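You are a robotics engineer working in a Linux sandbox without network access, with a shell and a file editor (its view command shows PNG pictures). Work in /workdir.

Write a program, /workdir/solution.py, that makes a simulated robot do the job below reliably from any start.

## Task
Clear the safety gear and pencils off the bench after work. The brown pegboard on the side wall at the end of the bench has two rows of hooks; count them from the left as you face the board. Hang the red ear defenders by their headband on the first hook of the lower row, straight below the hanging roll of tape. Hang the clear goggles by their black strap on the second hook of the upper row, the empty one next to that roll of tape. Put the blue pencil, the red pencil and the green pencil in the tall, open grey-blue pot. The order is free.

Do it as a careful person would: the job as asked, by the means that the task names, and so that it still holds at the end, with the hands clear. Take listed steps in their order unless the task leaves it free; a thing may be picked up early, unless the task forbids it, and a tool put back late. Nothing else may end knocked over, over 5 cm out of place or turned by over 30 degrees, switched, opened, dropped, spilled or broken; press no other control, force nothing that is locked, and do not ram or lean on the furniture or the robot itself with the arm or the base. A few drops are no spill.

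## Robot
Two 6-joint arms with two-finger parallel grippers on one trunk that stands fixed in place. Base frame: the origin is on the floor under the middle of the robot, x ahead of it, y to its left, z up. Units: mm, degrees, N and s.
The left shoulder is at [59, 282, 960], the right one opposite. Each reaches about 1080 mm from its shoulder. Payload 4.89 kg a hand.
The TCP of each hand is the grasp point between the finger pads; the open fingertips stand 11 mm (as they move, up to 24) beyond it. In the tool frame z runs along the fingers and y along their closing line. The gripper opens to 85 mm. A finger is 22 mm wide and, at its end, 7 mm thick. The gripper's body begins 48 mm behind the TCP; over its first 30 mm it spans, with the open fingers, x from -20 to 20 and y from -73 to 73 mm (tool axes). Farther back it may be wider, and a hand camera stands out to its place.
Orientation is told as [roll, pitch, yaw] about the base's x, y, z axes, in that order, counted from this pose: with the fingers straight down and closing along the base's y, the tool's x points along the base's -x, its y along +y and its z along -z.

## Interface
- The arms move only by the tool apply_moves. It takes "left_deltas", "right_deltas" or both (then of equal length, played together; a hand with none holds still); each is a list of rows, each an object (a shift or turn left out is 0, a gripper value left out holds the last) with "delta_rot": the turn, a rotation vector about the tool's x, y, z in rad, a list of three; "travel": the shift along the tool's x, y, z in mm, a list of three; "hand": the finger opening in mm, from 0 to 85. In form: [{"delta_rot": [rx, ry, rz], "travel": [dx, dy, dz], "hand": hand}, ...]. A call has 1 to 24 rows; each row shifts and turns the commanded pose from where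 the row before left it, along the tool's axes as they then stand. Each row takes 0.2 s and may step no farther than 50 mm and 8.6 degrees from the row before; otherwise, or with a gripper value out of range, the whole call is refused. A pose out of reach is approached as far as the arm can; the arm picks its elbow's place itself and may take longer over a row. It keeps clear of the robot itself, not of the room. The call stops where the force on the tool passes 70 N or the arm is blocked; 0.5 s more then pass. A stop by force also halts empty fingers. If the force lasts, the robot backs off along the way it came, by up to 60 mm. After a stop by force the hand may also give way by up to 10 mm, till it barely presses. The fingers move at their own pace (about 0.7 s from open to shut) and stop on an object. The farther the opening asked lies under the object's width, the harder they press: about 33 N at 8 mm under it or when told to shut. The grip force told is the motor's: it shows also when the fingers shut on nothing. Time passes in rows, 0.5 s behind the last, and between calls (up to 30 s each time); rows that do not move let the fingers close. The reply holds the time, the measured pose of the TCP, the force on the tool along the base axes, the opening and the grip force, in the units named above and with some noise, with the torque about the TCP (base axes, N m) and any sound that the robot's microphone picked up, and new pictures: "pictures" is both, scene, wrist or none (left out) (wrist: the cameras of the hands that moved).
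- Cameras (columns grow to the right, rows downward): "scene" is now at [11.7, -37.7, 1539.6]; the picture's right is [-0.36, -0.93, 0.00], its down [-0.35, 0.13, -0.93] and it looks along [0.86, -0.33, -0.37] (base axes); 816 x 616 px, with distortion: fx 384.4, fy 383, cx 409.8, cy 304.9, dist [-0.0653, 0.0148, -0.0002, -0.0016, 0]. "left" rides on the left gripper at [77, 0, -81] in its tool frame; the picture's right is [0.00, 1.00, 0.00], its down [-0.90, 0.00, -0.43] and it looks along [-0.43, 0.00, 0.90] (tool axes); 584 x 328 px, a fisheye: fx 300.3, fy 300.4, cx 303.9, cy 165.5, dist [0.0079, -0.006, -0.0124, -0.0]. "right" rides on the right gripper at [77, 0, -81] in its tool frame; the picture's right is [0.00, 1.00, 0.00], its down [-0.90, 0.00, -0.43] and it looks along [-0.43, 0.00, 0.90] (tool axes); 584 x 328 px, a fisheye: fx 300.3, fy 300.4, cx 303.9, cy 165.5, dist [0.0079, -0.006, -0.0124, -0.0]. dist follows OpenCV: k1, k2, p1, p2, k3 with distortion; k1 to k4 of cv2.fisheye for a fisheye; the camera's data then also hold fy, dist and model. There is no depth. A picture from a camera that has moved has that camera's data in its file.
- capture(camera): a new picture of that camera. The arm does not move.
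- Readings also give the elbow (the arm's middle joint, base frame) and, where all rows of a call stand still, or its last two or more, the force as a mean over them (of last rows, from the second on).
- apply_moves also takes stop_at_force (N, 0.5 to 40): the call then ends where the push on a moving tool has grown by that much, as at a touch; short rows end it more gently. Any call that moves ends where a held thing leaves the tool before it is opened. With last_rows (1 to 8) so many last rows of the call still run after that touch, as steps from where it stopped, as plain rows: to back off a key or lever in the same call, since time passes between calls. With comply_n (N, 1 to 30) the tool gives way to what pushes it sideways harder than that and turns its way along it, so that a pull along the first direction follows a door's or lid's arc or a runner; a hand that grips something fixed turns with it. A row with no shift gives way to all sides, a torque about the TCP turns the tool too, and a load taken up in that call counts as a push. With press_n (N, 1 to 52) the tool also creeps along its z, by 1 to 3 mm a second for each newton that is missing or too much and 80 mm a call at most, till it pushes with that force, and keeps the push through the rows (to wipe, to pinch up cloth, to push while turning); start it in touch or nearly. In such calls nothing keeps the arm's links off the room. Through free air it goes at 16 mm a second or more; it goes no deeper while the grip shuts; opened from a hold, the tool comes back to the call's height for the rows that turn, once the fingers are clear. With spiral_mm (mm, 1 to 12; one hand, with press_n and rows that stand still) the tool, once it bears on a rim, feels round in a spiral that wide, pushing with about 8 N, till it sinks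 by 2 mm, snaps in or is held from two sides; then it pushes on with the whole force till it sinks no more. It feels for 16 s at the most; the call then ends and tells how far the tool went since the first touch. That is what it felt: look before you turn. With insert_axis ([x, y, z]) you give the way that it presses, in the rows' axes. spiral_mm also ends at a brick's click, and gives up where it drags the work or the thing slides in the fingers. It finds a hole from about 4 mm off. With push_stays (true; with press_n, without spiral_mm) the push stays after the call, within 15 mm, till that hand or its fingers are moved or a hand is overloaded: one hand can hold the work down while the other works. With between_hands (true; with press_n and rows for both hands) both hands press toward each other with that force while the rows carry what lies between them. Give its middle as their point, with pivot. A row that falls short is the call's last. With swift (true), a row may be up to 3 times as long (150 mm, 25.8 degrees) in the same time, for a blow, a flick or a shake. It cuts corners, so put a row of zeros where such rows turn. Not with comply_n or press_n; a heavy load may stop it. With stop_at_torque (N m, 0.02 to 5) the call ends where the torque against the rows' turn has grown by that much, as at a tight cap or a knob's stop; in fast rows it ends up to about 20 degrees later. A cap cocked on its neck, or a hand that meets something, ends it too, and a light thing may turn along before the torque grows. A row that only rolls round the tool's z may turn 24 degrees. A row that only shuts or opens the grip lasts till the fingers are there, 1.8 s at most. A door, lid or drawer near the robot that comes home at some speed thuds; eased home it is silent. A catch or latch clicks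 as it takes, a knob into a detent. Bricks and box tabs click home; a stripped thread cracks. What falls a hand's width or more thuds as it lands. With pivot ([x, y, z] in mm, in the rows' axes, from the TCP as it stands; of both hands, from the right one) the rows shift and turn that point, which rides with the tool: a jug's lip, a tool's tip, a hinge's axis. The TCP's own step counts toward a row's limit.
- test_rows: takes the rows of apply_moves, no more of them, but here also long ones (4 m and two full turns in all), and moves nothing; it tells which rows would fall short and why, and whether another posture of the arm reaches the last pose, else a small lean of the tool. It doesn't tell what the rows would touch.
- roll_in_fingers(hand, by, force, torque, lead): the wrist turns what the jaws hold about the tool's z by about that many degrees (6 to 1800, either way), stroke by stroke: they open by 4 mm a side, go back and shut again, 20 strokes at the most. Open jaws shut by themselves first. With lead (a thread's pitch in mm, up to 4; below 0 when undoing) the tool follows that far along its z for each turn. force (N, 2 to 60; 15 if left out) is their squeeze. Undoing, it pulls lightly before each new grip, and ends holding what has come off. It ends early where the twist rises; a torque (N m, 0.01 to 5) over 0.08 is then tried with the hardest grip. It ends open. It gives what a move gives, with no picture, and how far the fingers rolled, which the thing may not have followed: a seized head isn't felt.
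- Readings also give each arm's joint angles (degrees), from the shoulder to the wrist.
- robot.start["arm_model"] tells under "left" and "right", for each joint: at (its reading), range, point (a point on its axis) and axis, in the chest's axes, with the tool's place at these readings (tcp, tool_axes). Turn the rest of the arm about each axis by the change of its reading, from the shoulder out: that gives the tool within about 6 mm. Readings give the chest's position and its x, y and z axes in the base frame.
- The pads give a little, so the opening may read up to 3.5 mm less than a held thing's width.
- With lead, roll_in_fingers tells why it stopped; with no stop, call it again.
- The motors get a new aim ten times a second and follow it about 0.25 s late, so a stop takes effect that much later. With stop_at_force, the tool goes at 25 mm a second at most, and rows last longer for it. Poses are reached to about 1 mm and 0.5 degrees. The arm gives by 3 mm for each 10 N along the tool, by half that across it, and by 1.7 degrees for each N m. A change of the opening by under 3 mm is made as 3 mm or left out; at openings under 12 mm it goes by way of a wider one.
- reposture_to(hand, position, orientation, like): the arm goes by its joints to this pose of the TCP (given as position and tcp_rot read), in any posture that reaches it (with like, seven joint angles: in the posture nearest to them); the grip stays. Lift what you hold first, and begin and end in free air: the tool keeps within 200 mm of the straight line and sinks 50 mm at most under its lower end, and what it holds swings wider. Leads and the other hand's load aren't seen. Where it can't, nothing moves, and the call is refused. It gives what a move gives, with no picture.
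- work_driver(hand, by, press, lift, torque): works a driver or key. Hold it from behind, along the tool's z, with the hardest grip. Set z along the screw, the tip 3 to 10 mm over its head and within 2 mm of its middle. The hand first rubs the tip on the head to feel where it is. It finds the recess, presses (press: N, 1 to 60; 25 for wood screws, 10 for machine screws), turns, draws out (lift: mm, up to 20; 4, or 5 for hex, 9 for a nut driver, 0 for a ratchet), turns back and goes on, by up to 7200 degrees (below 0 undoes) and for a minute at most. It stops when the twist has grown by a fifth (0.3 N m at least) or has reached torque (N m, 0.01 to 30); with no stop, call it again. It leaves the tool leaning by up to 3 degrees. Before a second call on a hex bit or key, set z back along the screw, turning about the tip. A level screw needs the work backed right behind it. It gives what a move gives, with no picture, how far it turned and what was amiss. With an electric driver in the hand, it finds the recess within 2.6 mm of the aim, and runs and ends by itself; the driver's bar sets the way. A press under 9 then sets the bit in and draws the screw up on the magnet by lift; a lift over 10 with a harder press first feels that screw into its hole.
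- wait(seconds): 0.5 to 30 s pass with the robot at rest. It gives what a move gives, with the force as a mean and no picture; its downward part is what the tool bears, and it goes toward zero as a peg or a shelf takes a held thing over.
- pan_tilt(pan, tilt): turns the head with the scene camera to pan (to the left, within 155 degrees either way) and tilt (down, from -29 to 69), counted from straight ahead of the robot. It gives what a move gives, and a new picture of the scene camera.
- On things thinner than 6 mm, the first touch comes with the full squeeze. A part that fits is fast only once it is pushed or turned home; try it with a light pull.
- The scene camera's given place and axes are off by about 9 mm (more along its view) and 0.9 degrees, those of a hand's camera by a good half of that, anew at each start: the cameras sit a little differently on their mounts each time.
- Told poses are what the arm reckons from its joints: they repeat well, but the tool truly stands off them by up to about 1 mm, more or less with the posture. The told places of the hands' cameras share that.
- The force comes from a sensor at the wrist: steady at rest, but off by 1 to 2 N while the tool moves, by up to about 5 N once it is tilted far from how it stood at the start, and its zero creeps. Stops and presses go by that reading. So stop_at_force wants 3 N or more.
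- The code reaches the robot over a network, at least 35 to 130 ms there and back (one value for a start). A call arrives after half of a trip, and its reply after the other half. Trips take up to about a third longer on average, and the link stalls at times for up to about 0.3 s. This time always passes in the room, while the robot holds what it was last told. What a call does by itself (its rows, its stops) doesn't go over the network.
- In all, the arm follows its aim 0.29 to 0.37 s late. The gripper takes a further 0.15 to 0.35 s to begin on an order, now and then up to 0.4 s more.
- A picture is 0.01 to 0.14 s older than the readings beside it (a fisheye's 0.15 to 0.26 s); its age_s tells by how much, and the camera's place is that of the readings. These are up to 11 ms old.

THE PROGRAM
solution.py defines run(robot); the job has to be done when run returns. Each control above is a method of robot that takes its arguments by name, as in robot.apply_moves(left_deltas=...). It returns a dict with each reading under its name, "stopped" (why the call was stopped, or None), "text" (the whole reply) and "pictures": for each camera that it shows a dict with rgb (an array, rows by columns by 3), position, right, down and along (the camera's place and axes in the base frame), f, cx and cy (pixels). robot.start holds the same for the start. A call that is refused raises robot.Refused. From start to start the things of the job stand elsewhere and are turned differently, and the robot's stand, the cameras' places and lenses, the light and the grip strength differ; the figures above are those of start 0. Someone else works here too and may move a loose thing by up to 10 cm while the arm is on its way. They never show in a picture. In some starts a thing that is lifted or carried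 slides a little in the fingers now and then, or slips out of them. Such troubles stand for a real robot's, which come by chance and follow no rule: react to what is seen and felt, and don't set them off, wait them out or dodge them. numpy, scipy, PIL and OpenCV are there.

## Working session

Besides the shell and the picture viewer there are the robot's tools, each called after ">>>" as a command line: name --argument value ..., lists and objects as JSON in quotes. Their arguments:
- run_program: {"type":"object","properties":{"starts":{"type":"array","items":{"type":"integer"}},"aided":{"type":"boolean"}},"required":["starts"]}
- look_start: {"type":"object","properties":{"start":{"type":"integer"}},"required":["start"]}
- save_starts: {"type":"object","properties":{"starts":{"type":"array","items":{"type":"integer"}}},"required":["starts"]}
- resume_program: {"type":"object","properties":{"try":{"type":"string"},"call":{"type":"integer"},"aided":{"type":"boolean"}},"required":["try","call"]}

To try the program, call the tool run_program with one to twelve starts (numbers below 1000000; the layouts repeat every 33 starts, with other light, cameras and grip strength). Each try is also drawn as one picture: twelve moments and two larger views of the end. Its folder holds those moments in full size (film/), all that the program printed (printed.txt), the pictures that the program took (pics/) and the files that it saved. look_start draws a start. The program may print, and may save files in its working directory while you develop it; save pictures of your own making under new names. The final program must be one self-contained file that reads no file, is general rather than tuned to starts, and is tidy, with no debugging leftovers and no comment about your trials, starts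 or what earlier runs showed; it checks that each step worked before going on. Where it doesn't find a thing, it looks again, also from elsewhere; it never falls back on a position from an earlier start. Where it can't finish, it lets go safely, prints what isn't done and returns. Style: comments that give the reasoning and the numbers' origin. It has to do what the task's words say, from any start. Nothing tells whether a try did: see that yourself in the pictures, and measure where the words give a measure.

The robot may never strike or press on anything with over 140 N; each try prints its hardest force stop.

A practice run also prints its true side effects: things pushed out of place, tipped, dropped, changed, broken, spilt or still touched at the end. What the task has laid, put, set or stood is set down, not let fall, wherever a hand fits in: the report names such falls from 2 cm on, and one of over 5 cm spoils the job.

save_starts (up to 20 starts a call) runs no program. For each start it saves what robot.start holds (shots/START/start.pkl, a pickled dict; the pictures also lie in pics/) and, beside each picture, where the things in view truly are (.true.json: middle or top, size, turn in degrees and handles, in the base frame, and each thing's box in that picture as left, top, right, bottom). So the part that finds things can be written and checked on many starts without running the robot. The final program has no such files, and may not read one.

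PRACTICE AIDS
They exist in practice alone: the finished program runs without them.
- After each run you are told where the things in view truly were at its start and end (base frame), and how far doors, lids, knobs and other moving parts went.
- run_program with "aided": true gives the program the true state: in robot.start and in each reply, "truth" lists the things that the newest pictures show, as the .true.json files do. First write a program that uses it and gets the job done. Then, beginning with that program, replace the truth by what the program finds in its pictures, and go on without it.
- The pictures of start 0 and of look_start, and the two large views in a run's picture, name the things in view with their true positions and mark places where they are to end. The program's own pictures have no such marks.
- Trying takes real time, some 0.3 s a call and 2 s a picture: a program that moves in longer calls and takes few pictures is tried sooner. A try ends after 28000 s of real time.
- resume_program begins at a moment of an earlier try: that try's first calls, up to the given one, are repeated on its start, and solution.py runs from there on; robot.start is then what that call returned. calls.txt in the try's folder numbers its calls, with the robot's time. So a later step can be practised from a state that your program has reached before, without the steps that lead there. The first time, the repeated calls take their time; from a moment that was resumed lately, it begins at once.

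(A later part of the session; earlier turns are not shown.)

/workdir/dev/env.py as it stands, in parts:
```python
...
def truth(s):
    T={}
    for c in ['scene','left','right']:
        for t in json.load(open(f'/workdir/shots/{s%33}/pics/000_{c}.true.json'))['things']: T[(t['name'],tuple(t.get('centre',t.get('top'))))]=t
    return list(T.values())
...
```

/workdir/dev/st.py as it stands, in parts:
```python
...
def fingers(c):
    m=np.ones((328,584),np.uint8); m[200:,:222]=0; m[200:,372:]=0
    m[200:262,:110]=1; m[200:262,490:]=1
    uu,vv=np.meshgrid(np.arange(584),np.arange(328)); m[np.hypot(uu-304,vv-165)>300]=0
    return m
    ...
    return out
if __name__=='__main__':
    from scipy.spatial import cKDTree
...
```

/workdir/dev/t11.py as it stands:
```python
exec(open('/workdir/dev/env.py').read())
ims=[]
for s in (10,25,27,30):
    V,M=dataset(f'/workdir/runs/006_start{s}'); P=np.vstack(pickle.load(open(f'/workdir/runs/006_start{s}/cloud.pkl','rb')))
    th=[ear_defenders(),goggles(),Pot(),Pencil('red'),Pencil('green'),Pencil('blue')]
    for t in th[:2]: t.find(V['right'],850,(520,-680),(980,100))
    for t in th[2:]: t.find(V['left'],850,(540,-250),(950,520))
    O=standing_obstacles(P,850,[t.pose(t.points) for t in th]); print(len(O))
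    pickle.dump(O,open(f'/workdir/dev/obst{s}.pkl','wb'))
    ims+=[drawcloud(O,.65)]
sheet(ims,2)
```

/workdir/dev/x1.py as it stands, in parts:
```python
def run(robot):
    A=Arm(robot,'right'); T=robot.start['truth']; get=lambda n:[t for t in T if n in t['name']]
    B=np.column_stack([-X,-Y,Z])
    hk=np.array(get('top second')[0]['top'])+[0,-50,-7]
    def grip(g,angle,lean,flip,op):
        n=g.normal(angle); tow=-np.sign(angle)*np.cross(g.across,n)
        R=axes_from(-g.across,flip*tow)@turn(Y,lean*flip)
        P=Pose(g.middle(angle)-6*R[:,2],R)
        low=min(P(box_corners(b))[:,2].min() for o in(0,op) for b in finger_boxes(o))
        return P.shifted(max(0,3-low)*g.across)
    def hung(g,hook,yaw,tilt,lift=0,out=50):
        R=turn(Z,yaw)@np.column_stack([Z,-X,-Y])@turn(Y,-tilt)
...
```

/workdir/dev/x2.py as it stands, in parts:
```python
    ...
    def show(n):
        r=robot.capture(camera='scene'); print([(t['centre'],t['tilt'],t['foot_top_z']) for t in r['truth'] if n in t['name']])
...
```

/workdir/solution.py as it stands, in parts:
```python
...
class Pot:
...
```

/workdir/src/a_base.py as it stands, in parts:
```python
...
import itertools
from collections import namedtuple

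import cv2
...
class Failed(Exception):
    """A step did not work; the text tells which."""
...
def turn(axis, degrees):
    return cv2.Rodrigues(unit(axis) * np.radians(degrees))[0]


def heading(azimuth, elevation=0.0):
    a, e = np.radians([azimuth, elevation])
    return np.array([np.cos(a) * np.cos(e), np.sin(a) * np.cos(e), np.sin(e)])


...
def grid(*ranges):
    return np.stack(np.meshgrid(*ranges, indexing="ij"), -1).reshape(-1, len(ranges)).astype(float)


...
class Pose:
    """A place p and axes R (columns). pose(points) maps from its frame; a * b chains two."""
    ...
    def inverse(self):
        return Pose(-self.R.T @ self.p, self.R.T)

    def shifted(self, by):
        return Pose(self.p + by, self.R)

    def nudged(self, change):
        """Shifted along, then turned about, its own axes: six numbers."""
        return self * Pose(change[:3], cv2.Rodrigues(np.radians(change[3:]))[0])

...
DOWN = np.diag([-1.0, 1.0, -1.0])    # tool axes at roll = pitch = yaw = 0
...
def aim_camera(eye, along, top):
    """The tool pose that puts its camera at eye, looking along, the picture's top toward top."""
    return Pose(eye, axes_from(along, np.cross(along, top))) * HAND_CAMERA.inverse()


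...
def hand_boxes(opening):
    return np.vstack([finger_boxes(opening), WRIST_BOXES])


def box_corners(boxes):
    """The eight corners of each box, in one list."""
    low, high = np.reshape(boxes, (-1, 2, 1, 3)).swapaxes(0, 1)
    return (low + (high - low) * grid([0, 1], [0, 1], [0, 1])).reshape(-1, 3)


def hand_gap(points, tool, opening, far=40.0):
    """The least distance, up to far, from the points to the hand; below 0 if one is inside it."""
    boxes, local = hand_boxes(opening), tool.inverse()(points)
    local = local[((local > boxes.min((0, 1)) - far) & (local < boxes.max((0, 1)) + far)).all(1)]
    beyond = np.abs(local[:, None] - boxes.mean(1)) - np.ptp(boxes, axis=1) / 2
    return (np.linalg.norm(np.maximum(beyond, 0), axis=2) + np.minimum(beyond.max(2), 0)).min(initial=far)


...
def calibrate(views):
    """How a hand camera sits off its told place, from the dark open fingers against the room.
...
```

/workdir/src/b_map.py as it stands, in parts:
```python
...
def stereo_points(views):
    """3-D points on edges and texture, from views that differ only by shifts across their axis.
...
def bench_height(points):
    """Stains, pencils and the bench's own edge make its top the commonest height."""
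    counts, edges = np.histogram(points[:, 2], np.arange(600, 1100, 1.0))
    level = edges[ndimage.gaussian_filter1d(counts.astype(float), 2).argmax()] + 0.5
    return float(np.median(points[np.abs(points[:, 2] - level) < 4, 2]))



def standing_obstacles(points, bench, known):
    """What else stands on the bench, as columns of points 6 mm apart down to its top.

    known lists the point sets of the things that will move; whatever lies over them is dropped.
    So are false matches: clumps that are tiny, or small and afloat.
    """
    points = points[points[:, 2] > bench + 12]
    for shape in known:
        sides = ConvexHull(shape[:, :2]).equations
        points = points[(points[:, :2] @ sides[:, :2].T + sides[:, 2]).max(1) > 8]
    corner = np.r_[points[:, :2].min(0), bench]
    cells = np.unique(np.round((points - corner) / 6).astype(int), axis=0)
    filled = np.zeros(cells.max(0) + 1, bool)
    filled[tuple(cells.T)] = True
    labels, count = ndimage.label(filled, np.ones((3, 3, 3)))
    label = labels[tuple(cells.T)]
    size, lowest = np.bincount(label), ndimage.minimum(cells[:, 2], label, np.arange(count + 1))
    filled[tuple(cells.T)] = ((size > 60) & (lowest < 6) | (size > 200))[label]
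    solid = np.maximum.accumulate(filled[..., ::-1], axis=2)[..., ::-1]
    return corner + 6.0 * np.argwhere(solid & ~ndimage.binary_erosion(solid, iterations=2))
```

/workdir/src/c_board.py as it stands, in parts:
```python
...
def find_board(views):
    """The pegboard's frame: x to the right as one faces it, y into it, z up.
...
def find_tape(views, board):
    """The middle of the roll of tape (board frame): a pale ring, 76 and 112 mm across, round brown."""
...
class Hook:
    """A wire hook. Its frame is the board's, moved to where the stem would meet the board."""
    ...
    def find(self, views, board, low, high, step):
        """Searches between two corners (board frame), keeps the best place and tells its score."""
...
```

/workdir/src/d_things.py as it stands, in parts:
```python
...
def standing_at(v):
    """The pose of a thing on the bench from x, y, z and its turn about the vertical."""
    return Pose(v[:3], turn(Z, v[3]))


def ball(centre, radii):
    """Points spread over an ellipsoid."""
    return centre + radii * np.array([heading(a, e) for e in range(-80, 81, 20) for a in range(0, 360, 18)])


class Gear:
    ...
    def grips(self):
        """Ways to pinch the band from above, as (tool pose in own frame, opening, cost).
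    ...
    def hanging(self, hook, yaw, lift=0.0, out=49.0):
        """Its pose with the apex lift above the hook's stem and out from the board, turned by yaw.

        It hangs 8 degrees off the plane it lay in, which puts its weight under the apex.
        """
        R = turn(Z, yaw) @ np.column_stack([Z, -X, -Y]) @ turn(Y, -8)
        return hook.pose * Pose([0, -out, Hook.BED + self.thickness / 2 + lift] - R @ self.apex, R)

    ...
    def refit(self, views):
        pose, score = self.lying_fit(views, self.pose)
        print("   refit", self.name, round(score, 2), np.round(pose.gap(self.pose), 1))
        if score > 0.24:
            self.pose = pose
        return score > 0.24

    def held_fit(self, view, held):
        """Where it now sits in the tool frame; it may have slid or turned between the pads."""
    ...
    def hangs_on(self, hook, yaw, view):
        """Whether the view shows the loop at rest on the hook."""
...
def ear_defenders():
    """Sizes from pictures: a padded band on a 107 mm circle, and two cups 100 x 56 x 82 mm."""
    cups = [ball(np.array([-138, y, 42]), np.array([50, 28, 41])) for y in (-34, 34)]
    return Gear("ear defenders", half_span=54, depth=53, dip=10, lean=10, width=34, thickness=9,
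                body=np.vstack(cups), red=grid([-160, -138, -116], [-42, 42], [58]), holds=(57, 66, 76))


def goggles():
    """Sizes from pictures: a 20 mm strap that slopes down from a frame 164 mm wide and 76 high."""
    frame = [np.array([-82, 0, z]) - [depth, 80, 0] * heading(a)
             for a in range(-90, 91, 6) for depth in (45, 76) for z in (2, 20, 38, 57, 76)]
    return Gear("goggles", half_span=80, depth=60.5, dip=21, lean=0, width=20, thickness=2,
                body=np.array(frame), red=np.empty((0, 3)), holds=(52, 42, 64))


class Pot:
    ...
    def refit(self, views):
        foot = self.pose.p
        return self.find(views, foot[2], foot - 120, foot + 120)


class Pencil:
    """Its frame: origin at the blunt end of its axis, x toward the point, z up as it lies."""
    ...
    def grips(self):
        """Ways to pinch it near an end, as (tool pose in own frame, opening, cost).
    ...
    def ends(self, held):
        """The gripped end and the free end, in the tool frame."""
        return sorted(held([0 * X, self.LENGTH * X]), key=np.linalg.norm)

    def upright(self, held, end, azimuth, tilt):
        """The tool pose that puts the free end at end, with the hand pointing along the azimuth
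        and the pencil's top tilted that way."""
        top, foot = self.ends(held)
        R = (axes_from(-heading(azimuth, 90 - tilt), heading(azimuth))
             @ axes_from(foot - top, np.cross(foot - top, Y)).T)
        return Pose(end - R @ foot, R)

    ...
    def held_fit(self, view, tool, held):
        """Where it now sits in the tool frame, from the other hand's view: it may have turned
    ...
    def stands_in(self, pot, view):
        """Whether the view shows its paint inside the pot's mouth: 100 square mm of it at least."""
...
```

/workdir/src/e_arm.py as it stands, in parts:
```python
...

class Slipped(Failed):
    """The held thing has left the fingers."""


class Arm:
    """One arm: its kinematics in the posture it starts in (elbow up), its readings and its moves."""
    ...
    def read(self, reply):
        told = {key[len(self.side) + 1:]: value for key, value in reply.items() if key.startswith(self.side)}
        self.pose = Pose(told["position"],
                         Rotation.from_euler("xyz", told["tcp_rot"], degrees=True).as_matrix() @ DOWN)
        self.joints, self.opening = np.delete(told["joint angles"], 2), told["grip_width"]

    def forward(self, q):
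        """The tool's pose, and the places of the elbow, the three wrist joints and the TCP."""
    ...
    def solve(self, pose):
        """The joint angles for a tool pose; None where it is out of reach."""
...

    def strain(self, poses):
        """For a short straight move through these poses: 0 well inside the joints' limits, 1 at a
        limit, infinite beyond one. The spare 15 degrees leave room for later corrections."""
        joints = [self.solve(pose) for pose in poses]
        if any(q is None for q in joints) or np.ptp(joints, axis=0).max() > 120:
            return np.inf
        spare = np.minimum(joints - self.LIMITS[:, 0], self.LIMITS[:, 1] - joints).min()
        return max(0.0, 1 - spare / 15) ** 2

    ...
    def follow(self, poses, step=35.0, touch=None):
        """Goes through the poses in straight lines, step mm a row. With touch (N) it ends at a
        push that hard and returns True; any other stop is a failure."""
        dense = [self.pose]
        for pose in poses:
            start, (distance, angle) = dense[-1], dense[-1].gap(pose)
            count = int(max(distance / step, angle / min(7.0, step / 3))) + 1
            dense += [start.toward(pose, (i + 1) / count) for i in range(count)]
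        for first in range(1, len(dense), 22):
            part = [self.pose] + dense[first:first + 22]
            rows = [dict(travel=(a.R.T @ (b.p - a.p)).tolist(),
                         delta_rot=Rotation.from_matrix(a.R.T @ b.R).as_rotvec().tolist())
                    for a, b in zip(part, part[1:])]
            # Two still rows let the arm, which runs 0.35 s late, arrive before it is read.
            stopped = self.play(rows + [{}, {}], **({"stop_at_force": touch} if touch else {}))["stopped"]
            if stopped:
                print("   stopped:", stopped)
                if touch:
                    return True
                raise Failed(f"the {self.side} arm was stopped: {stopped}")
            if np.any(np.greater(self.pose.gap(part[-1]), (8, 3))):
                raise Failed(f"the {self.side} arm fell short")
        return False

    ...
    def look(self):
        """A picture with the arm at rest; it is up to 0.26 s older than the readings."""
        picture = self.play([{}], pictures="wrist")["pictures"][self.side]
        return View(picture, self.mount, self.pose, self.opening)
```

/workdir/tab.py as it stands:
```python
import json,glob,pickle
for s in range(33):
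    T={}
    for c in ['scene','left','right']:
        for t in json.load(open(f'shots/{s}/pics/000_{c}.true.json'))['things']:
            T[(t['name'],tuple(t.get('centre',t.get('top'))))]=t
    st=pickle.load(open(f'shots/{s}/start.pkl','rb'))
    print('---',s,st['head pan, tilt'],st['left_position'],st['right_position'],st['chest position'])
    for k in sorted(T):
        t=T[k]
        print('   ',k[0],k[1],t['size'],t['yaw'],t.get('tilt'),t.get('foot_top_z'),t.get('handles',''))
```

View /workdir/start0/pics/000_scene.png

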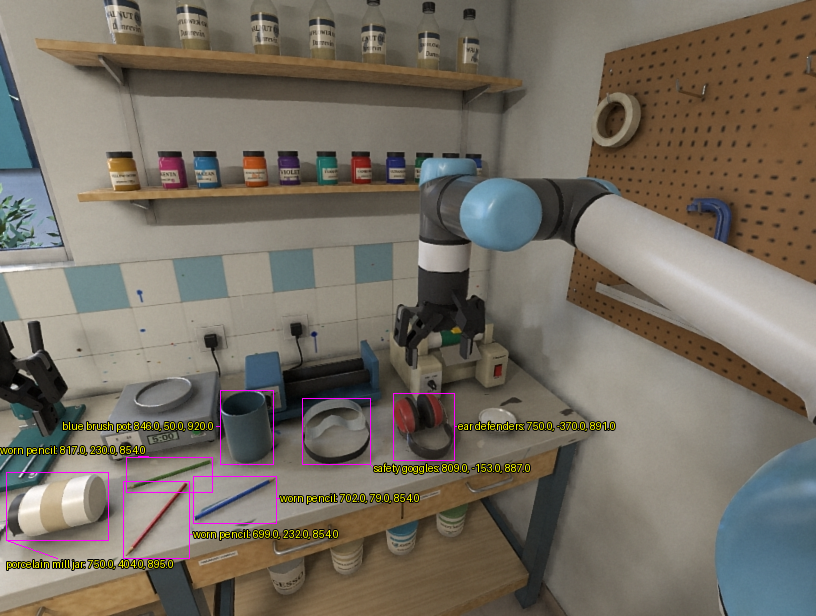

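```bash
cd /workdir && python - <<'EOF'
import re
p='src/e_arm.py'; s=open(p).read()
s=s.replace('''class Slipped(Failed):
    """The held thing has left the fingers."""


''','')
s=s.replace('''                print("   stopped:", stopped)
                if touch:
''','''                print("   stopped:", stopped)
                if touch and "force" in stopped:
''')
s=s.replace('''    def strain(self, poses):''','''    def balls(self, q):
        """Centres and radii of balls that cover the links up to the wrist; sizes from pictures."""
        elbow, first, second, third, _ = self.forward(q)[1]
        centres = np.vstack([np.linspace(self.base, elbow, 8), np.linspace(elbow, first, 9)[1:-1],
                             np.linspace(first, second, 4), np.linspace(second, third, 3)[1:]])
        return centres, np.repeat([75.0, 55.0, 66.0], [8, 7, 6])

    def strain(self, poses):''')
open(p,'w').write(s)
p='src/a_base.py'; s=open(p).read()
s=s.replace('from collections import namedtuple\n','')
s=s.replace('''    def nudged(self, change):''','''    def backed(self, by):
        """Drawn back along its own z."""
        return self.shifted(-by * self.R[:, 2])

    def nudged(self, change):''')
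open(p,'w').write(s)
p='src/b_map.py'; s=open(p).read()
s=s.replace("max(1) > 8]","max(1) > 16]").replace("\n\n\n\ndef standing","\n\n\ndef standing")
open(p,'w').write(s)
EOF
cat > src/f_room.py <<'EOF'


# ---------------------------------------------------------------- keeping clear

class Room:
    """What an arm has to keep clear of: bench, pegboard, what stands about, and the other arm."""

    BOARD_ZONE = 100.0    # hooks and what hangs on them stand out from the board by up to this much
    CLEAR = 25.0          # the gap kept in free travel; the arm cuts corners and the map is rough

    def __init__(self, arms, things):
        self.arms, self.things = arms, things
        self.bench, self.board, self.fixed = 0.0, None, np.empty((0, 3))

    def other(self, arm):
        return self.arms[arm is self.arms[0]]

    def obstacles(self, arm, but=None):
        """A tree of the points on all that stands about, but for one thing, and on the other arm."""
        other = self.other(arm)
        parts = [ball(*b) for b in zip(*other.balls(other.joints))]
        parts += [other.pose(ball(-back * Z, [100, 75, 50])) for back in (20, 90, 160)]
        parts += [t.pose(t.points) for t in self.things if t is not but and t.pose is not None]
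        return cKDTree(np.vstack(parts + [self.fixed]))

    def gap(self, tree, arm, pose, opening, load=None):
        """The least distance, up to 40 mm, from hand, links and load (points in the tool frame)
        to the obstacles; minus infinity where the pose is out of reach."""
        q = arm.solve(pose)
        if q is None:
            return -np.inf
        centres, radii = arm.balls(q)
        gaps = [hand_gap(tree.data[tree.query_ball_point(pose(-110 * Z), 200)], pose, opening),
                (tree.query(centres, distance_upper_bound=120)[0] - radii).min()]
        if load is not None:
            points = pose(load)
            gaps += [tree.query(points, distance_upper_bound=40)[0].min(),
                     (cKDTree(points).query(centres)[0] - radii).min()]
        return min(gaps)

    def free_gap(self, tree, arm, pose, load):
        """Like gap, with the bench's top and the zone before the pegboard counted too."""
        points = pose(np.vstack([box_corners(hand_boxes(arm.opening))] + ([] if load is None else [load])))
        gaps = [self.gap(tree, arm, pose, arm.opening, load), points[:, 2].min() - self.bench]
        if self.board is not None:
            gaps.append(-self.board.inverse()(points)[:, 1].max() - self.BOARD_ZONE)
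        return min(gaps)

    def way(self, arm, goal, carried=None, held=None):
        """Tool poses along a clear way to the goal. It is straight in the joints, so that it stays
        within their ranges; where that is not clear it rises at its ends or bends in the middle."""
        tree, load = self.obstacles(arm, carried), None if carried is None else held(carried.points)
        end, end_gap = arm.solve(goal), self.free_gap(tree, arm, goal, load)
        if end is None or end_gap < 0:
            raise Failed(f"the {arm.side} arm has no room at its goal")
        start = np.clip(arm.joints, *(arm.LIMITS + [0.5, -0.5]).T)
        here = arm.forward(start)[0]
        need = min(self.CLEAR, self.free_gap(tree, arm, here, load) - 3, end_gap - 3)
        middle = arm.forward((start + end) / 2)[0]
        bends = grid([0, -130], [0, -130, 130], [0, 130, 260])
        for rise, bend, sink in sorted(itertools.product((0, 70, 160), bends, (0, 70, 160)),
                                       key=lambda v: v[0] + np.linalg.norm(v[1]) + v[2]):
            vias = [pose.shifted(by) for pose, by in ((here, rise * Z), (middle, bend), (goal, sink * Z)) if by.any()]
            joints = [start] + [arm.solve(via) for via in vias] + [end]
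            if any(q is None for q in joints):
                continue
            # A step of 3 degrees moves the hand by 45 mm at the most, less than its own thickness.
            poses = [arm.forward(q)[0] for a, b in zip(joints, joints[1:])
                     for q in np.linspace(a, b, int(np.abs(b - a).max() / 3) + 2)[1:]]
            if all(self.free_gap(tree, arm, pose, load) >= need for pose in poses[:-1]):
                return poses[:-1] + [goal]
        raise Failed(f"the {arm.side} arm has no clear way")

    def travel(self, arm, goal, carried=None, held=None):
        arm.follow(self.way(arm, goal, carried, held), 45 if carried is None else 30)
EOF
cat > src/g_job.py <<'EOF'


# ---------------------------------------------------------------- the job

def tightness(gap):
    """The cost of passing this close; the hand's and the map's errors add up to about 3 mm."""
    return np.inf if gap < 3 else (max(0.0, 15 - gap) / 8) ** 2


def cheapest(options, what):
    """The option, a tuple that begins with its cost, that costs least."""
    best = min(options, key=lambda option: option[0], default=[np.inf])
    if best[0] == np.inf:
        raise Failed(f"no clear way {what}")
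    return best


class Job:
    TRIES = 5
    EMPTY = 2.5    # shut on nothing the fingers read 0; on the thinnest thing, the strap, over 5

    def __init__(self, robot):
        self.arms = self.right, self.left = Arm(robot, "right"), Arm(robot, "left")
        # The lower row's first hook has two prongs, the upper row's second has one.
        self.hooks = {ear_defenders(): Hook((-10.5, 10.5)), goggles(): Hook((0,))}
        self.pot, self.pencils = Pot(), [Pencil(colour) for colour in ("blue", "red", "green")]
        self.room = Room(self.arms, [*self.hooks, self.pot, *self.pencils])
        self.todo = [*self.hooks, *self.pencils]
        self.holding = None    # arm, thing and the tool's pose at the grip, while a thing is held

    # ---- looking

    def park(self, arm):
        """Out of the other arm's way, over the floor in front of the bench."""
        self.room.travel(arm, Pose(arm.mirror @ [380, -430, 1250], DOWN))

    def views(self, arm, opening, cameras):
        """Pictures from those of the cameras (eye, along, top) that the arm can get to."""
        arm.grip(opening)
        views = []
        for camera in cameras:
            try:
                way = self.room.way(arm, aim_camera(*camera))
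            except Failed:
                continue
            arm.follow(way, 45)
            views.append(arm.look())
        if not views:
            raise Failed(f"the {arm.side} arm finds no place to look from")
        return views

    def sweep(self, arm, ys, x=490, pitch=-52):
        """Views of the bench from 450 mm over it. Their zigzag gives level edges parallax too."""
        return self.views(arm, 0, [([x, y, 1300] + 35 * (-1) ** i * heading(0, pitch + 90), heading(0, pitch), -X)
                                   for i, y in enumerate(ys)])

    def half_sweep(self, arm, **where):
        """Views of the arm's half of the bench, and the corners of the part that they show."""
        self.park(self.room.other(arm))
        ys = np.arange(-500, -40, 90) if arm is self.right else np.arange(460, -90, -90)
        return self.sweep(arm, ys, **where), (520, ys.min() - 175), (980, ys.max() + 130)

    def survey(self):
        room = self.room
        for arm in self.arms:
            arm.mount = calibrate(self.views(arm, 85, [(arm.mirror @ eye, heading(0, -85), -X)
                                                       for eye in ([600, -240, 1250], [560, -420, 1250])]))
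        halves = {arm: self.half_sweep(arm) for arm in (self.left, self.right)}
        points = np.vstack([stereo_points(views) for views, _, _ in halves.values()])
        room.bench = bench_height(points)
        for thing in room.things:
            # The gear is likelier at the pegboard's end of the bench, the rest in its middle.
            for arm in self.arms[::1 if thing in self.hooks else -1]:
                views, low, high = halves[arm]
                if thing.find(views, room.bench, low, high):
                    break
        room.fixed = standing_obstacles(points, room.bench,
                                        [t.pose(t.points) for t in room.things if t.pose is not None])

    def locate(self, thing):
        """Finds a thing on the bench: round its last place, else anywhere, else from steeper views."""
        bench = self.room.bench
        if thing.pose is not None:
            middle = thing.pose(thing.points.mean(0))
            arm = self.right if middle[1] < -60 else self.left
            self.park(self.room.other(arm))
            views = self.sweep(arm, middle[1] + np.array([-120, -40, 40, 120]))
            if thing.find(views, bench, middle[:2] - 230, middle[:2] + 230):
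                return
        for where, arm in itertools.product(({}, dict(x=620, pitch=-72)), self.arms):
            views, low, high = self.half_sweep(arm, **where)
            if thing.find(views, bench, low, high):
                return
        thing.pose = None
        raise Failed(f"the {thing.name} cannot be found on the bench")

    def hook_cameras(self, middle):
        """Three places round a point before the board, far enough apart to give its depth."""
        right, into, _ = self.room.board.R.T
        square = np.degrees(np.arctan2(into[1], into[0]))
        return [(middle - 240 * heading(square + a, e), heading(square + a, e + 6), -Z)
                for a, e in ((20, 8), (32, 27), (46, 2))]

    def find_hook(self, gear):
        """Finds the gear's hook from the roll of tape, then measures it from close by."""
        arm, hook = self.right, self.hooks[gear]
        self.park(self.left)
        far = self.views(arm, 85, [(np.array(eye), heading(-55, 10), -Z)
                                   for eye in ((380, -390, 1480), (450, -400, 1560), (520, -420, 1490))])
        board = self.room.board = find_board(far)
        tape = find_tape(far, board)
        # Straight below the tape, or the next to its right; the tape hangs 40 mm under its own hook.
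        low, high = ((-15, 0, -280), (15, 0, -90)) if len(hook.prongs) > 1 else ((90, 0, 15), (270, 0, 60))
        hook.find(far, board, tape + low, tape + high, 3)
        near = self.views(arm, 85, self.hook_cameras(hook.pose(-40 * Y)))
        rough = board.inverse()(hook.pose.p)
        score = hook.find(near, board, rough - [14, 6, 14], rough + [14, 6, 14], 2)
        print("   hook", gear.name, round(score, 2), hook.pose.p.round(1), len(near))
        if score < 0.25:
            hook.pose = None
            raise Failed(f"the hook for the {gear.name} is not seen")

    # ---- planning

    def hang_plan(self, gear, held):
        """(cost, yaw): turning the loop a little on the hook spares the wrist its fold."""
        def cost(yaw):
            hook = self.hooks[gear]
            poses = [gear.hanging(hook, yaw + more, lift, out) * held.inverse() for more, lift, out in HANG_WAY]
            hung = gear.hanging(hook, yaw)
            gap = min(hand_gap(hook.points(), hung * held.inverse(), 28) - Hook.WIRE,
                      8 - (hook.pose.inverse() * hung)(gear.points)[:, 1].max())
            return self.right.strain(poses + [poses[-1].backed(55)]) + tightness(gap) + (yaw / 15) ** 2

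        return min((cost(yaw), yaw) for yaw in range(0, 26, 4))

    def grip_plan(self, thing, arm):
        """(cost, grip in the thing's frame, opening): the best that is clear and can be put away."""
        tree, body = self.room.obstacles(arm, thing), thing.pose(thing.body)
        best = np.inf, None, None
        for grip, opening, cost in sorted(thing.grips(), key=lambda option: option[2]):
            tool = thing.pose * grip
            cost += arm.strain([tool.backed(140), tool, tool.shifted(90 * Z)])
            if cost >= best[0]:
                continue
            gaps = [self.room.gap(tree, arm, tool.backed(back), opening) for back in (0, 25, 70, 140)]
            cost += tightness(min(*gaps, hand_gap(body, tool, opening)))
            if cost < best[0] and thing in self.hooks:
                cost += self.hang_plan(thing, grip.inverse())[0]
            if cost < best[0]:
                best = cost, grip, opening
        return best

    def pot_plan(self, arm, pencil, held, avoid=()):
        """(cost, azimuth of the hand at the pot). Those in avoid have been blocked before."""
        tree, options = self.room.obstacles(arm, pencil), []
        for off in range(-75, 76, 15):
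            azimuth = (50 + off) * arm.mirror[1, 1]
            poses = [self.at_pot(pencil, held, azimuth, height) for height in (180, 90, Pot.FLOOR)]
            # The fingers are meant to pass the rim closely; only the rest of the room counts here.
            gap = min(self.room.gap(tree, arm, pose.shifted(25 * Z), 24) for pose in poses)
            options.append((arm.strain(poses) + tightness(gap) + (off / 60) ** 2
                            + sum(5 * (abs(azimuth - a) < 20) for a in avoid), azimuth))
        return cheapest(options, "into the pot")

    def at_pot(self, pencil, held, azimuth, height):
        """The tool pose with the pencil's foot at this height over the pot's foot.

        The pencil goes in tilted by 18 degrees, nearly as it will lean, so that it hardly falls
        when let go. Its foot passes the rim in the middle. Each has its own lane, 14 mm apart.
        """
        lane = (-14, 14, 0)[sum(p not in self.todo for p in self.pencils) % 3] * np.sign(azimuth)
        foot = (self.pot.pose.p + height * Z + lane * heading(azimuth + 90)
                - np.interp(height, [Pot.FLOOR, 180], [22, 0]) * heading(azimuth))
        return pencil.upright(held, foot, azimuth, 18)

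    # ---- handling

    def pick(self, thing, arms):
        """Grips the thing with the best placed of these arms and lifts it; returns arm and held."""
        _, grip, opening, arm = cheapest(((*self.grip_plan(thing, arm), arm) for arm in arms),
                                         f"to the {thing.name}")
        self.park(self.room.other(arm))
        arm.grip(opening)
        self.room.travel(arm, (thing.pose * grip).backed(140))
        planned = thing.pose * grip
        for back in (60, 40):
            if not thing.refit([arm.look()]) or np.any(np.greater((thing.pose * grip).gap(planned), (9, 7))):
                raise Failed(f"the {thing.name} is not where it was")
            if arm.follow([(thing.pose * grip).backed(back)], 12, touch=5):
                raise Failed(f"something is in the way to the {thing.name}")
        tool = thing.pose * grip
        # A pencil is gripped so low that the bench has to be felt; the gear is not.
        depth = 6 if thing in self.pencils else 0
        touched = (arm.follow([tool.backed(8)], 6, touch=4) or arm.follow([tool.backed(-depth)], 1.5, touch=4))
        print("   pick", thing.name, arm.side, touched, (arm.pose.p - tool.p).round(1))
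        if arm.pose.p[2] > tool.p[2] + 4:
            raise Failed(f"a finger has come down on something at the {thing.name}")
        if touched:
            arm.follow([arm.pose.shifted(1.3 * Z)])
        arm.grip(0)
        print("   width", arm.opening)
        if not self.EMPTY < arm.opening < 14:
            raise Failed(f"the grip has missed the {thing.name}")
        self.holding = arm, thing, arm.pose
        held = arm.pose.inverse() * thing.pose
        arm.follow([arm.pose.shifted(20 * Z)], 7)
        arm.follow([arm.pose.shifted(70 * Z)], 15)
        return arm, held

    def let_go(self, arm, opening):
        if arm.opening < self.EMPTY:
            raise Failed("the hand is empty")
        arm.grip(opening)
        self.holding = None

    def hang(self, gear):
        hook = self.hooks[gear]
        if hook.pose is None:
            self.find_hook(gear)
        arm, held = self.pick(gear, [self.right])
        held = gear.held_fit(arm.look(), held)
        _, yaw = cheapest([self.hang_plan(gear, held)], "to the hook")

        def tool(more, lift, out):
            return gear.hanging(hook, yaw + more, lift, out) * held.inverse()

        self.room.travel(arm, tool(*HANG_WAY[0]), gear, held)
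        # The loop may slide between the pads at any time, so it is looked at before each stage.
        for stage in HANG_WAY[1:3]:
            held = gear.held_fit(arm.look(), held)
            if arm.follow([tool(*stage)], 8, touch=6):
                hook.pose = None
                raise Failed("the loop has met something on its way over the hook")
        held = gear.held_fit(arm.look(), held)
        borne = arm.follow([tool(0, 10, 49)], 5, touch=4) or arm.follow([tool(*HANG_WAY[3])], 1.5, touch=4)
        above = arm.pose.p[2] - tool(0, 0, 49).p[2]
        print("   borne", borne, round(above, 1), yaw)
        if not borne or above > 10:
            hook.pose = None
            raise Failed("the hook is not felt under the loop")
        self.let_go(arm, 28)
        gear.pose = arm.pose * held
        arm.follow([arm.pose.backed(55)], 6, touch=8)
        arm.follow([tool(15, 0, 200)], 20)
        if not self.hangs(gear, yaw):
            gear.pose = None
            raise Failed(f"the {gear.name} are not seen on their hook")

    def hangs(self, gear, yaw):
        hook = self.hooks[gear]
        return any(gear.hangs_on(hook, yaw, view)
                   for view in self.views(self.right, 85, self.hook_cameras(hook.pose([0, -110, -40]))[::2]))

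    def watch_pot(self, watcher):
        """Sets the free hand's camera square to the plane in which a pencil goes in; finds the pot."""
        for _ in range(2):
            foot = self.pot.pose.p
            for azimuth, distance in itertools.product((130, 145, 115, 160), (340, 400)):
                eye = foot + distance * watcher.mirror @ heading(-azimuth) + 330 * Z
                try:
                    view, = self.views(watcher, 85, [(eye, foot + 215 * Z - eye, -Z)])
                    break
                except Failed:
                    continue
            else:
                break
            if self.pot.refit([view]):
                return
        raise Failed("the pot is not seen")

    def stand(self, pencil):
        arm, held = self.pick(pencil, self.arms)
        watcher, blocked = self.room.other(arm), []
        for _ in range(4):
            self.watch_pot(watcher)
            _, azimuth = self.pot_plan(arm, pencil, held, blocked)
            self.room.travel(arm, self.at_pot(pencil, held, azimuth, 185), pencil, held)
            view, planned = watcher.look(), self.pot.pose
            if not self.pot.refit([view]) or self.pot.pose.gap(planned)[0] > 12:
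                continue
            held = pencil.held_fit(view, arm.pose, held)
            arm.follow([self.at_pot(pencil, held, azimuth, 180)], 15)
            felt = (arm.follow([self.at_pot(pencil, held, azimuth, 30)], 8, touch=4)
                    or arm.follow([self.at_pot(pencil, held, azimuth, -10)], 2, touch=3))
            foot = arm.pose(pencil.ends(held)[1]) - self.pot.pose.p
            print("   felt", felt, foot.round(1), azimuth)
            if felt and foot[2] < Pot.FLOOR + 15:
                break
            blocked.append(azimuth)
            arm.follow([self.at_pot(pencil, held, azimuth, 185)], 15)
        else:
            raise Failed("the pencil does not reach the pot's floor")
        self.let_go(arm, 24)
        arm.follow([arm.pose.shifted(50 * Z - 40 * heading(azimuth))], 12, touch=6)
        lying, pencil.pose = pencil.pose, None
        if pencil not in self.in_pot(arm):
            pencil.pose = lying
            raise Failed(f"the {pencil.name} is not seen in the pot")

    def in_pot(self, arm):
        """The pencils that a look into the pot shows there."""
        self.park(self.room.other(arm))
        foot = self.pot.pose.p
        views = self.views(arm, 85, [(foot + [-150, y, 330], [150, -y, -300], -X) for y in (-40, 40)])
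        self.pot.refit(views)
        return [p for p in self.pencils if any(p.stands_in(self.pot, view) for view in views)]

    def recover(self):
        """Lays a held thing back where it was taken from, and gets both hands into free air."""
        for arm in self.arms:
            self.back_off(arm)
        if self.holding:
            arm, thing, tool = self.holding
            if arm.opening > self.EMPTY:
                self.park(self.room.other(arm))
                self.room.travel(arm, tool.shifted(90 * Z), thing, tool.inverse() * thing.pose)
                arm.follow([tool.shifted(-8 * Z)], 4, touch=4)
                arm.grip(26)
                self.holding = None
                self.back_off(arm)
        self.holding = None

    def back_off(self, arm):
        """Leaves the bench or the pot upward, the pegboard by lifting off the hook and drawing back."""
        board = self.room.board
        if board is not None and board.inverse()(arm.pose.p)[1] > -150:
            arm.follow([arm.pose.shifted(25 * Z)], 8, touch=8)
            arm.follow([Pose(arm.pose.p - 130 * board.R[:, 1], turn(Z, 15) @ arm.pose.R)], 10, touch=8)
        elif arm.pose.p[2] < self.room.bench + 100:
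            if not self.holding:
                arm.grip(max(arm.opening + 8, 20))
            arm.follow([arm.pose.backed(130)], 15)

    def clear_away(self, thing):
        for attempt in range(self.TRIES):
            try:
                if attempt or thing.pose is None:
                    self.locate(thing)
                if thing in self.hooks:
                    self.hang(thing)
                else:
                    if attempt or self.pot.pose is None:
                        self.locate(self.pot)
                    self.stand(thing)
                self.todo.remove(thing)
                return
            except Failed as failure:
                print(f"{thing.name}: {failure}")
                self.recover()

    def work(self):
        self.survey()
        for gear in self.hooks:
            self.clear_away(gear)
        self.park(self.right)
        waiting = list(self.pencils)
        while waiting:
            # The one with the most room first: taking it makes room for its neighbours.
            waiting.sort(key=lambda p: np.inf if p.pose is None else self.grip_plan(p, self.left)[0])
            self.clear_away(waiting.pop(0))
        for arm in self.arms:
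            self.park(arm)


HANG_WAY = (15, 34, 200), (4, 34, 125), (0, 34, 49), (0, -14, 49)


def run(robot):
    job = Job(robot)
    try:
        job.work()
    except (Failed, robot.Refused) as failure:
        print("Stopped:", failure)
    print("Not done: " + ", ".join(thing.name for thing in job.todo) if job.todo else "All done.")
EOF
cat > dev/plan.py <<'EOF'
exec(open('/workdir/dev/env.py').read())
class FR:
    def __init__(s,st): s.start=st
B=np.column_stack([-X,-Y,Z])
def shift(s):
    h=[t for t in truth(s) if 'top second' in t['name']][0]['top']; return np.array([h[0],h[1],0.])
def setup(s):
    st=pickle.load(open(f'/workdir/shots/{s}/start.pkl','rb')); J=Job(FR(st)); T=truth(s); get=lambda n:[t for t in T if n in t['name']]
    hk=np.array(get('top second')[0]['top'])+[0,-50,-7]
    J.room.bench=850; J.room.board=Pose(hk,B)
    for g,n,ap,h in zip(J.hooks,('ear','gogg'),(88,78),(hk+[177.8,0,-203.2],hk)):
        t=get(n)[0]; g.pose=standing_at([*t['centre'][:2],850,t['yaw']+90])*Pose([ap,0,0],np.eye(3)); J.hooks[g].pose=Pose(h,B)
    J.pot.pose=standing_at([*get('pot')[0]['centre'][:2],850,0])
    for p,t in zip(J.pencils,get('pencil')): p.pose=standing_at([*t['centre'][:2],853.6,t['yaw']])*Pose([-87.5,0,0],np.eye(3))
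    J.room.fixed=pickle.load(open('/workdir/dev/obst10.pkl','rb'))-shift(10)+shift(s)
    return J
def put(arm,pose): arm.pose=pose; arm.joints=arm.solve(pose)
if __name__=='__main__':
  for s in map(int,sys.argv[1:]) if sys.argv[1:] else range(33):
    J=setup(s); t0=time.time(); out=f'{s:2d} {shift(s)[:2]}'
    for a in J.arms: put(a,Pose(a.mirror@[380,-430,1250],DOWN)); a.opening=8
    for g in J.hooks:
        c,G,o=J.grip_plan(g,J.right)
        if G is None: out+=f' | {g.name} NONE'; continue
        hc,yaw=J.hang_plan(g,G.inverse()); out+=f' | {g.name[:3]} {c:.1f} hang {hc:.1f} yaw {yaw} y{G.p[1]:.0f} o{o}'
        try:
            w=J.room.way(J.right,(g.pose*G).backed(140)); put(J.right,(g.pose*G).shifted(90*Z))
            m,l,ou=HANG_WAY[0]; w2=J.room.way(J.right,g.hanging(J.hooks[g],yaw+m,l,ou)*G,g,G.inverse()); out+=f' n{len(w)},{len(w2)}'
        except Failed as e: out+=' !!'+str(e)
        g.pose=None; put(J.right,Pose([380,-430,1250],DOWN))
    W=list(J.pencils)
    while W:
        W.sort(key=lambda p:J.grip_plan(p,J.left)[0]); p=W.pop(0)
        c,G,o,a=min(((*J.grip_plan(p,a),a) for a in J.arms),key=lambda v:v[0])
        if G is None: out+=' | pencil NONE'; continue
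        try: pc,az=J.pot_plan(a,p,G.inverse())
        except Failed as e: pc,az=np.inf,0
        out+=f' | {a.side[0]} {c:.1f} x{G.p[0]:.0f} pot {pc:.1f} {az:.0f}'; p.pose=None
    print(out,f'{time.time()-t0:.1f}s',flush=True)
EOF
python dev/t11.py >/dev/null; python dev/plan.py
```

```text
 0 [ 551. -778.] | ear 1.0 hang 0.5 yaw 4 y-47 o30 n19,58 | gog 0.3 hang 0.1 yaw 4 y-64 o30 n27,50 | l 0.0 x14 pot 0.0 -50 | l 0.0 x14 pot 0.0 -50 | l 1.5 x148 pot 0.0 -50 2.1s
 1 [ 501. -778.] | ear 0.9 hang 0.4 yaw 4 y-47 o30 n22,44 | gog 0.2 hang 0.1 yaw 0 y-64 o30 n20,50 | l 0.0 x14 pot 0.0 -50 | r 0.0 x14 pot 0.0 50 | l 0.8 x147 pot 0.0 -50 1.6s
 2 [ 501. -778.] | ear 2.4 hang 1.6 yaw 12 y49 o30 n24,56 | gog 0.2 hang 0.1 yaw 0 y-64 o30 n22,29 | l 0.0 x14 pot 0.0 -50 | l 0.0 x14 pot 0.0 -50 | r 0.8 x147 pot 0.0 50 2.0s
 3 [ 501. -778.] | ear 0.9 hang 0.4 yaw 4 y-47 o30 n17,58 | gog 0.2 hang 0.1 yaw 0 y-64 o30 n20,50 | r 0.0 x14 pot 0.0 50 | r 0.0 x14 pot 0.0 50 | r 0.7 x14 pot 0.0 50 1.6s
 4 [ 501. -778.] | ear 0.9 hang 0.9 yaw 12 y-46 o30 n13,59 | gog 1.1 hang 0.5 yaw 8 y62 o30 n60,95 | r 0.0 x14 pot 0.0 50 | r 0.1 x14 pot 0.0 50 | r 1.5 x147 pot 0.0 50 2.4s
 5 [ 551. -778.] | ear 1.0 hang 0.5 yaw 4 y-47 o30 n14,66 | gog 0.2 hang 0.1 yaw 4 y-64 o30 n58,22 | l 0.0 x14 pot 0.0 -50 | r 0.0 x14 pot 0.0 50 | l 1.2 x148 pot 0.0 -50 1.9s
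 6 [ 551. -778.] | ear 1.0 hang 0.5 yaw 4 y-47 o30 n19,58 | gog 0.2 hang 0.1 yaw 4 y-64 o30 n51,23 | r 0.8 x147 pot 0.0 50 | l 0.8 x147 pot 0.0 -50 | r 1.8 x152 pot 0.0 50 2.0s
 7 [ 501. -778.] | ear 0.9 hang 0.4 yaw 4 y-47 o30 n16,51 | gog 0.2 hang 0.1 yaw 0 y-64 o30 n59,21 | r 0.0 x14 pot 0.0 50 | l 0.0 x14 pot 0.0 -50 | r 0.8 x147 pot 0.0 50 1.6s
 8 [ 551. -778.] | ear 1.0 hang 0.5 yaw 4 y-47 o30 n19,58 | gog 0.2 hang 0.1 yaw 4 y-64 o30 n32,82 | r 0.0 x14 pot 0.0 50 | r 0.0 x14 pot 0.0 50 | l 0.0 x14 pot 0.0 -50 1.6s
 9 [ 501. -828.] | ear 0.6 hang 0.5 yaw 8 y-46 o30 n14,60 | gog 0.4 hang 0.0 yaw 0 y-55 o30 n26,31 | l 0.0 x14 pot 0.0 -50 | l 0.0 x14 pot 0.0 -50 | r 1.4 x148 pot 0.0 50 2.1s
10 [ 551. -778.] | ear 1.0 hang 0.5 yaw 4 y-47 o30 n19,58 | gog 0.8 hang 0.1 yaw 4 y-64 o30 n50,25 | l 0.0 x14 pot 0.0 -50 | l 0.0 x14 pot 0.0 -50 | l 1.2 x148 pot 0.0 -50 1.9s
11 [ 551. -828.] | ear 1.0 hang 0.2 yaw 4 y-50 o30 n22,51 | gog 0.1 hang 0.0 yaw 0 y-64 o30 n20,48 | l 0.6 x14 pot 0.0 -50 | l 0.8 x147 pot 0.0 -50 | r 1.5 x9 pot 0.0 50 1.8s
12 [ 501. -778.] | ear 1.7 hang 1.6 yaw 16 y-45 o30 n18,62 | gog 1.1 hang 0.5 yaw 8 y62 o30 n55,90 | r 0.0 x14 pot 0.0 50 | r 0.0 x14 pot 0.0 50 | l 0.8 x147 pot 0.0 -50 1.8s
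13 [ 501. -828.] | ear 0.6 hang 0.5 yaw 8 y-46 o30 n13,57 | gog 0.1 hang 0.0 yaw 0 y-64 o30 n19,51 | r 0.0 x14 pot 0.0 50 | r 0.0 x14 pot 0.0 50 | l 0.0 x14 pot 0.0 -50 1.5s
14 [ 501. -778.] | ear 0.9 hang 0.4 yaw 4 y-47 o30 n37,91 | gog 0.2 hang 0.1 yaw 0 y-64 o30 n26,32 | r 0.0 x14 pot 0.0 50 | r 0.4 x9 pot 0.0 50 | pencil NONE 6.7s
15 [ 551. -828.] | ear 1.4 hang 1.3 yaw 12 y-45 o30 n18,64 | gog 0.1 hang 0.0 yaw 0 y-64 o30 n23,31 | l 0.0 x14 pot 0.0 -50 | r 0.0 x14 pot 0.0 50 | r 0.8 x147 pot 0.0 50 2.3s
16 [ 501. -778.] | ear 0.9 hang 0.4 yaw 4 y-47 o30 n16,50 | gog 0.2 hang 0.1 yaw 0 y-64 o30 n41,89 | r 0.0 x14 pot 0.0 50 | l 0.0 x14 pot 0.0 -50 | r 3.2 x148 pot 0.0 50 2.5s
17 [ 501. -778.] | ear 0.9 hang 0.4 yaw 4 y-47 o30 n17,58 | gog 0.2 hang 0.1 yaw 0 y-64 o30 n20,50 | l 0.0 x14 pot 0.0 -50 | l 0.0 x14 pot 0.0 -50 | r 0.8 x147 pot 0.0 50 1.8s
18 [ 551. -778.] | ear 1.0 hang 0.5 yaw 4 y-47 o30 n19,58 | gog 0.2 hang 0.1 yaw 4 y-64 o30 n40,89 | l 0.0 x14 pot 0.0 -50 | r 0.4 x9 pot 0.0 50 | r 0.4 x9 pot 0.0 50 2.3s
19 [ 551. -778.] | ear 1.0 hang 0.5 yaw 4 y-47 o30 n19,58 | gog 0.2 hang 0.1 yaw 4 y-64 o30 n41,90 | l 0.0 x14 pot 0.0 -50 | l 0.0 x14 pot 0.0 -50 | l 0.8 x147 pot 0.0 -50 1.8s
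20 [ 501. -778.] | ear 0.9 hang 0.4 yaw 4 y-47 o30 n17,58 | gog 0.2 hang 0.1 yaw 0 y-64 o30 n56,21 | r 0.0 x14 pot 0.0 50 | l 0.8 x147 pot 0.0 -50 | pencil NONE 7.8s
21 [ 501. -828.] | ear 0.6 hang 0.5 yaw 8 y-46 o30 n15,73 | gog 0.1 hang 0.0 yaw 0 y-64 o30 n23,28 | r 0.5 x9 pot 0.0 50 | l 0.8 x147 pot 0.0 -50 | l 1.2 x148 pot 0.0 -50 2.3s
22 [ 501. -778.] | ear 0.9 hang 0.4 yaw 4 y-47 o30 n17,58 | gog 0.2 hang 0.1 yaw 0 y-64 o30 n19,51 | r 0.0 x14 pot 0.0 50 | l 0.0 x14 pot 0.0 -50 | l 1.2 x148 pot 0.0 -50 2.4s
23 [ 501. -778.] | ear 2.4 hang 1.6 yaw 12 y49 o30 n24,56 | gog 0.2 hang 0.1 yaw 0 y-64 o30 n29,28 | r 0.0 x14 pot 0.0 50 | l 0.7 x14 pot 0.0 -50 | l 0.8 x147 pot 0.0 -50 2.2s
24 [ 501. -778.] | ear 0.9 hang 0.9 yaw 12 y-46 o30 n13,59 | gog 0.2 hang 0.1 yaw 0 y-64 o30 n36,27 | l 0.0 x14 pot 0.0 -50 | l 0.5 x9 pot 0.0 -50 | l 2.8 x28 pot 0.0 -50 3.2s
25 [ 551. -778.] | ear 1.0 hang 0.5 yaw 4 y-47 o30 n19,58 | gog 0.2 hang 0.1 yaw 4 y-64 o30 n26,52 | l 0.0 x14 pot 0.0 -50 | r 0.0 x14 pot 0.0 50 | r 0.0 x14 pot 0.0 50 1.8s
26 [ 501. -778.] | ear 0.9 hang 0.9 yaw 12 y-46 o30 n28,41 | gog 0.2 hang 0.1 yaw 0 y-64 o30 n20,50 | l 0.0 x14 pot 0.0 -50 | r 0.0 x14 pot 0.0 50 | l 1.5 x148 pot 0.0 -50 2.3s
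27 [ 501. -778.] | ear 0.9 hang 0.4 yaw 4 y-47 o30 n17,50 | gog 0.5 hang 0.1 yaw 4 y-55 o30 n19,51 | r 0.8 x147 pot 0.0 50 | r 0.5 x9 pot 0.0 50 | l 1.5 x147 pot 0.0 -50 3.0s
28 [ 501. -778.] | ear 0.9 hang 0.4 yaw 4 y-47 o30 n23,44 | gog 0.2 hang 0.1 yaw 0 y-64 o30 n18,54 | l 0.0 x14 pot 0.0 -50 | r 0.0 x14 pot 0.0 50 | l 3.3 x28 pot 0.0 -50 3.9s
29 [ 501. -778.] | ear 0.9 hang 0.4 yaw 4 y-47 o30 n17,58 | gog 3.5 hang 2.8 yaw 20 y73 o30 n53,99 | l 0.0 x14 pot 0.0 -50 | l 0.0 x14 pot 0.0 -50 | r 0.8 x147 pot 0.0 50 3.0s
30 [ 501. -878.] | ear 0.4 hang 0.3 yaw 4 y-46 o30 n14,62 | gog 0.1 hang 0.0 yaw 0 y-64 o30 n18,55 | r 0.0 x14 pot 0.0 50 | r 0.8 x147 pot 0.0 50 | l 2.7 x14 pot 0.0 -50 4.6s
31 [ 500. -778.] | ear 0.9 hang 0.4 yaw 4 y-47 o30 n37,91 | gog 0.1 hang 0.1 yaw 0 y-64 o30 n19,48 | l 0.0 x14 pot 0.0 -50 | l 0.7 x13 pot 0.0 -50 | l 0.8 x147 pot 0.0 -50 2.5s
32 [ 501. -778.] | ear 0.9 hang 0.4 yaw 4 y-47 o30 n17,58 | gog 0.2 hang 0.1 yaw 0 y-64 o30 n20,50 | r 0.0 x14 pot 0.0 50 | l 0.0 x14 pot 0.0 -50 | l 0.8 x147 pot 0.0 -50 1.8s
```

```bash
cd /workdir && python - <<'EOF'
p='src/g_job.py'; s=open(p).read()
s=s.replace('''            cost += arm.strain([tool.backed(140), tool, tool.shifted(90 * Z)])
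''','''            cost += arm.strain([tool.backed(140), tool, tool.shifted(90 * Z)]) + abs(tool.p - arm.base)[1] / 400
''')
open(p,'w').write(s)
EOF
cat src/*.py > solution.py; python -c "import solution"; python tab.py | grep -E "^---|jar" | paste - - | awk '{print $2,$(NF-12),$(NF-11),$(NF-10),$(NF-9),$(NF-3)}' | head -40
```

```text
0 porcelain mill jar (750.0, 90.0
1 porcelain mill jar (700.0, 90.0
2 porcelain mill jar (700.0, 90.0
3 porcelain mill jar (700.0, 90.0
4 porcelain mill jar (700.0, 90.0
5 porcelain mill jar (750.0, 90.0
6 porcelain mill jar (750.0, 90.0
7 porcelain mill jar (700.0, 90.0
8 porcelain mill jar (750.0, 90.0
9 porcelain mill jar (700.0, 90.0
10 porcelain mill jar (750.0, 90.0
11 porcelain mill jar (750.0, 90.0
12 porcelain mill jar (700.0, 90.0
13 porcelain mill jar (700.0, 90.0
14 porcelain mill jar (700.0, 90.0
15 porcelain mill jar (750.0, 90.0
16 porcelain mill jar (700.0, 90.0
17 porcelain mill jar (700.0, 90.0
18 porcelain mill jar (750.0, 90.0
19 porcelain mill jar (750.0, 90.0
20 porcelain mill jar (700.0, 90.0
21 porcelain mill jar (700.0, 90.0
22 porcelain mill jar (700.0, 90.0
23 porcelain mill jar (700.0, 90.0
24 porcelain mill jar (700.0, 90.0
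25 porcelain mill jar (750.0, 90.0
26 porcelain mill jar (700.0, 90.0
27 porcelain mill jar (700.0, 90.0
28 porcelain mill jar (700.0, 90.0
29 porcelain mill jar (700.0, 90.0
30 porcelain mill jar (700.0, 90.0
31 porcelain mill jar (700.0, 90.0
32 porcelain mill jar (700.0, 90.0
```

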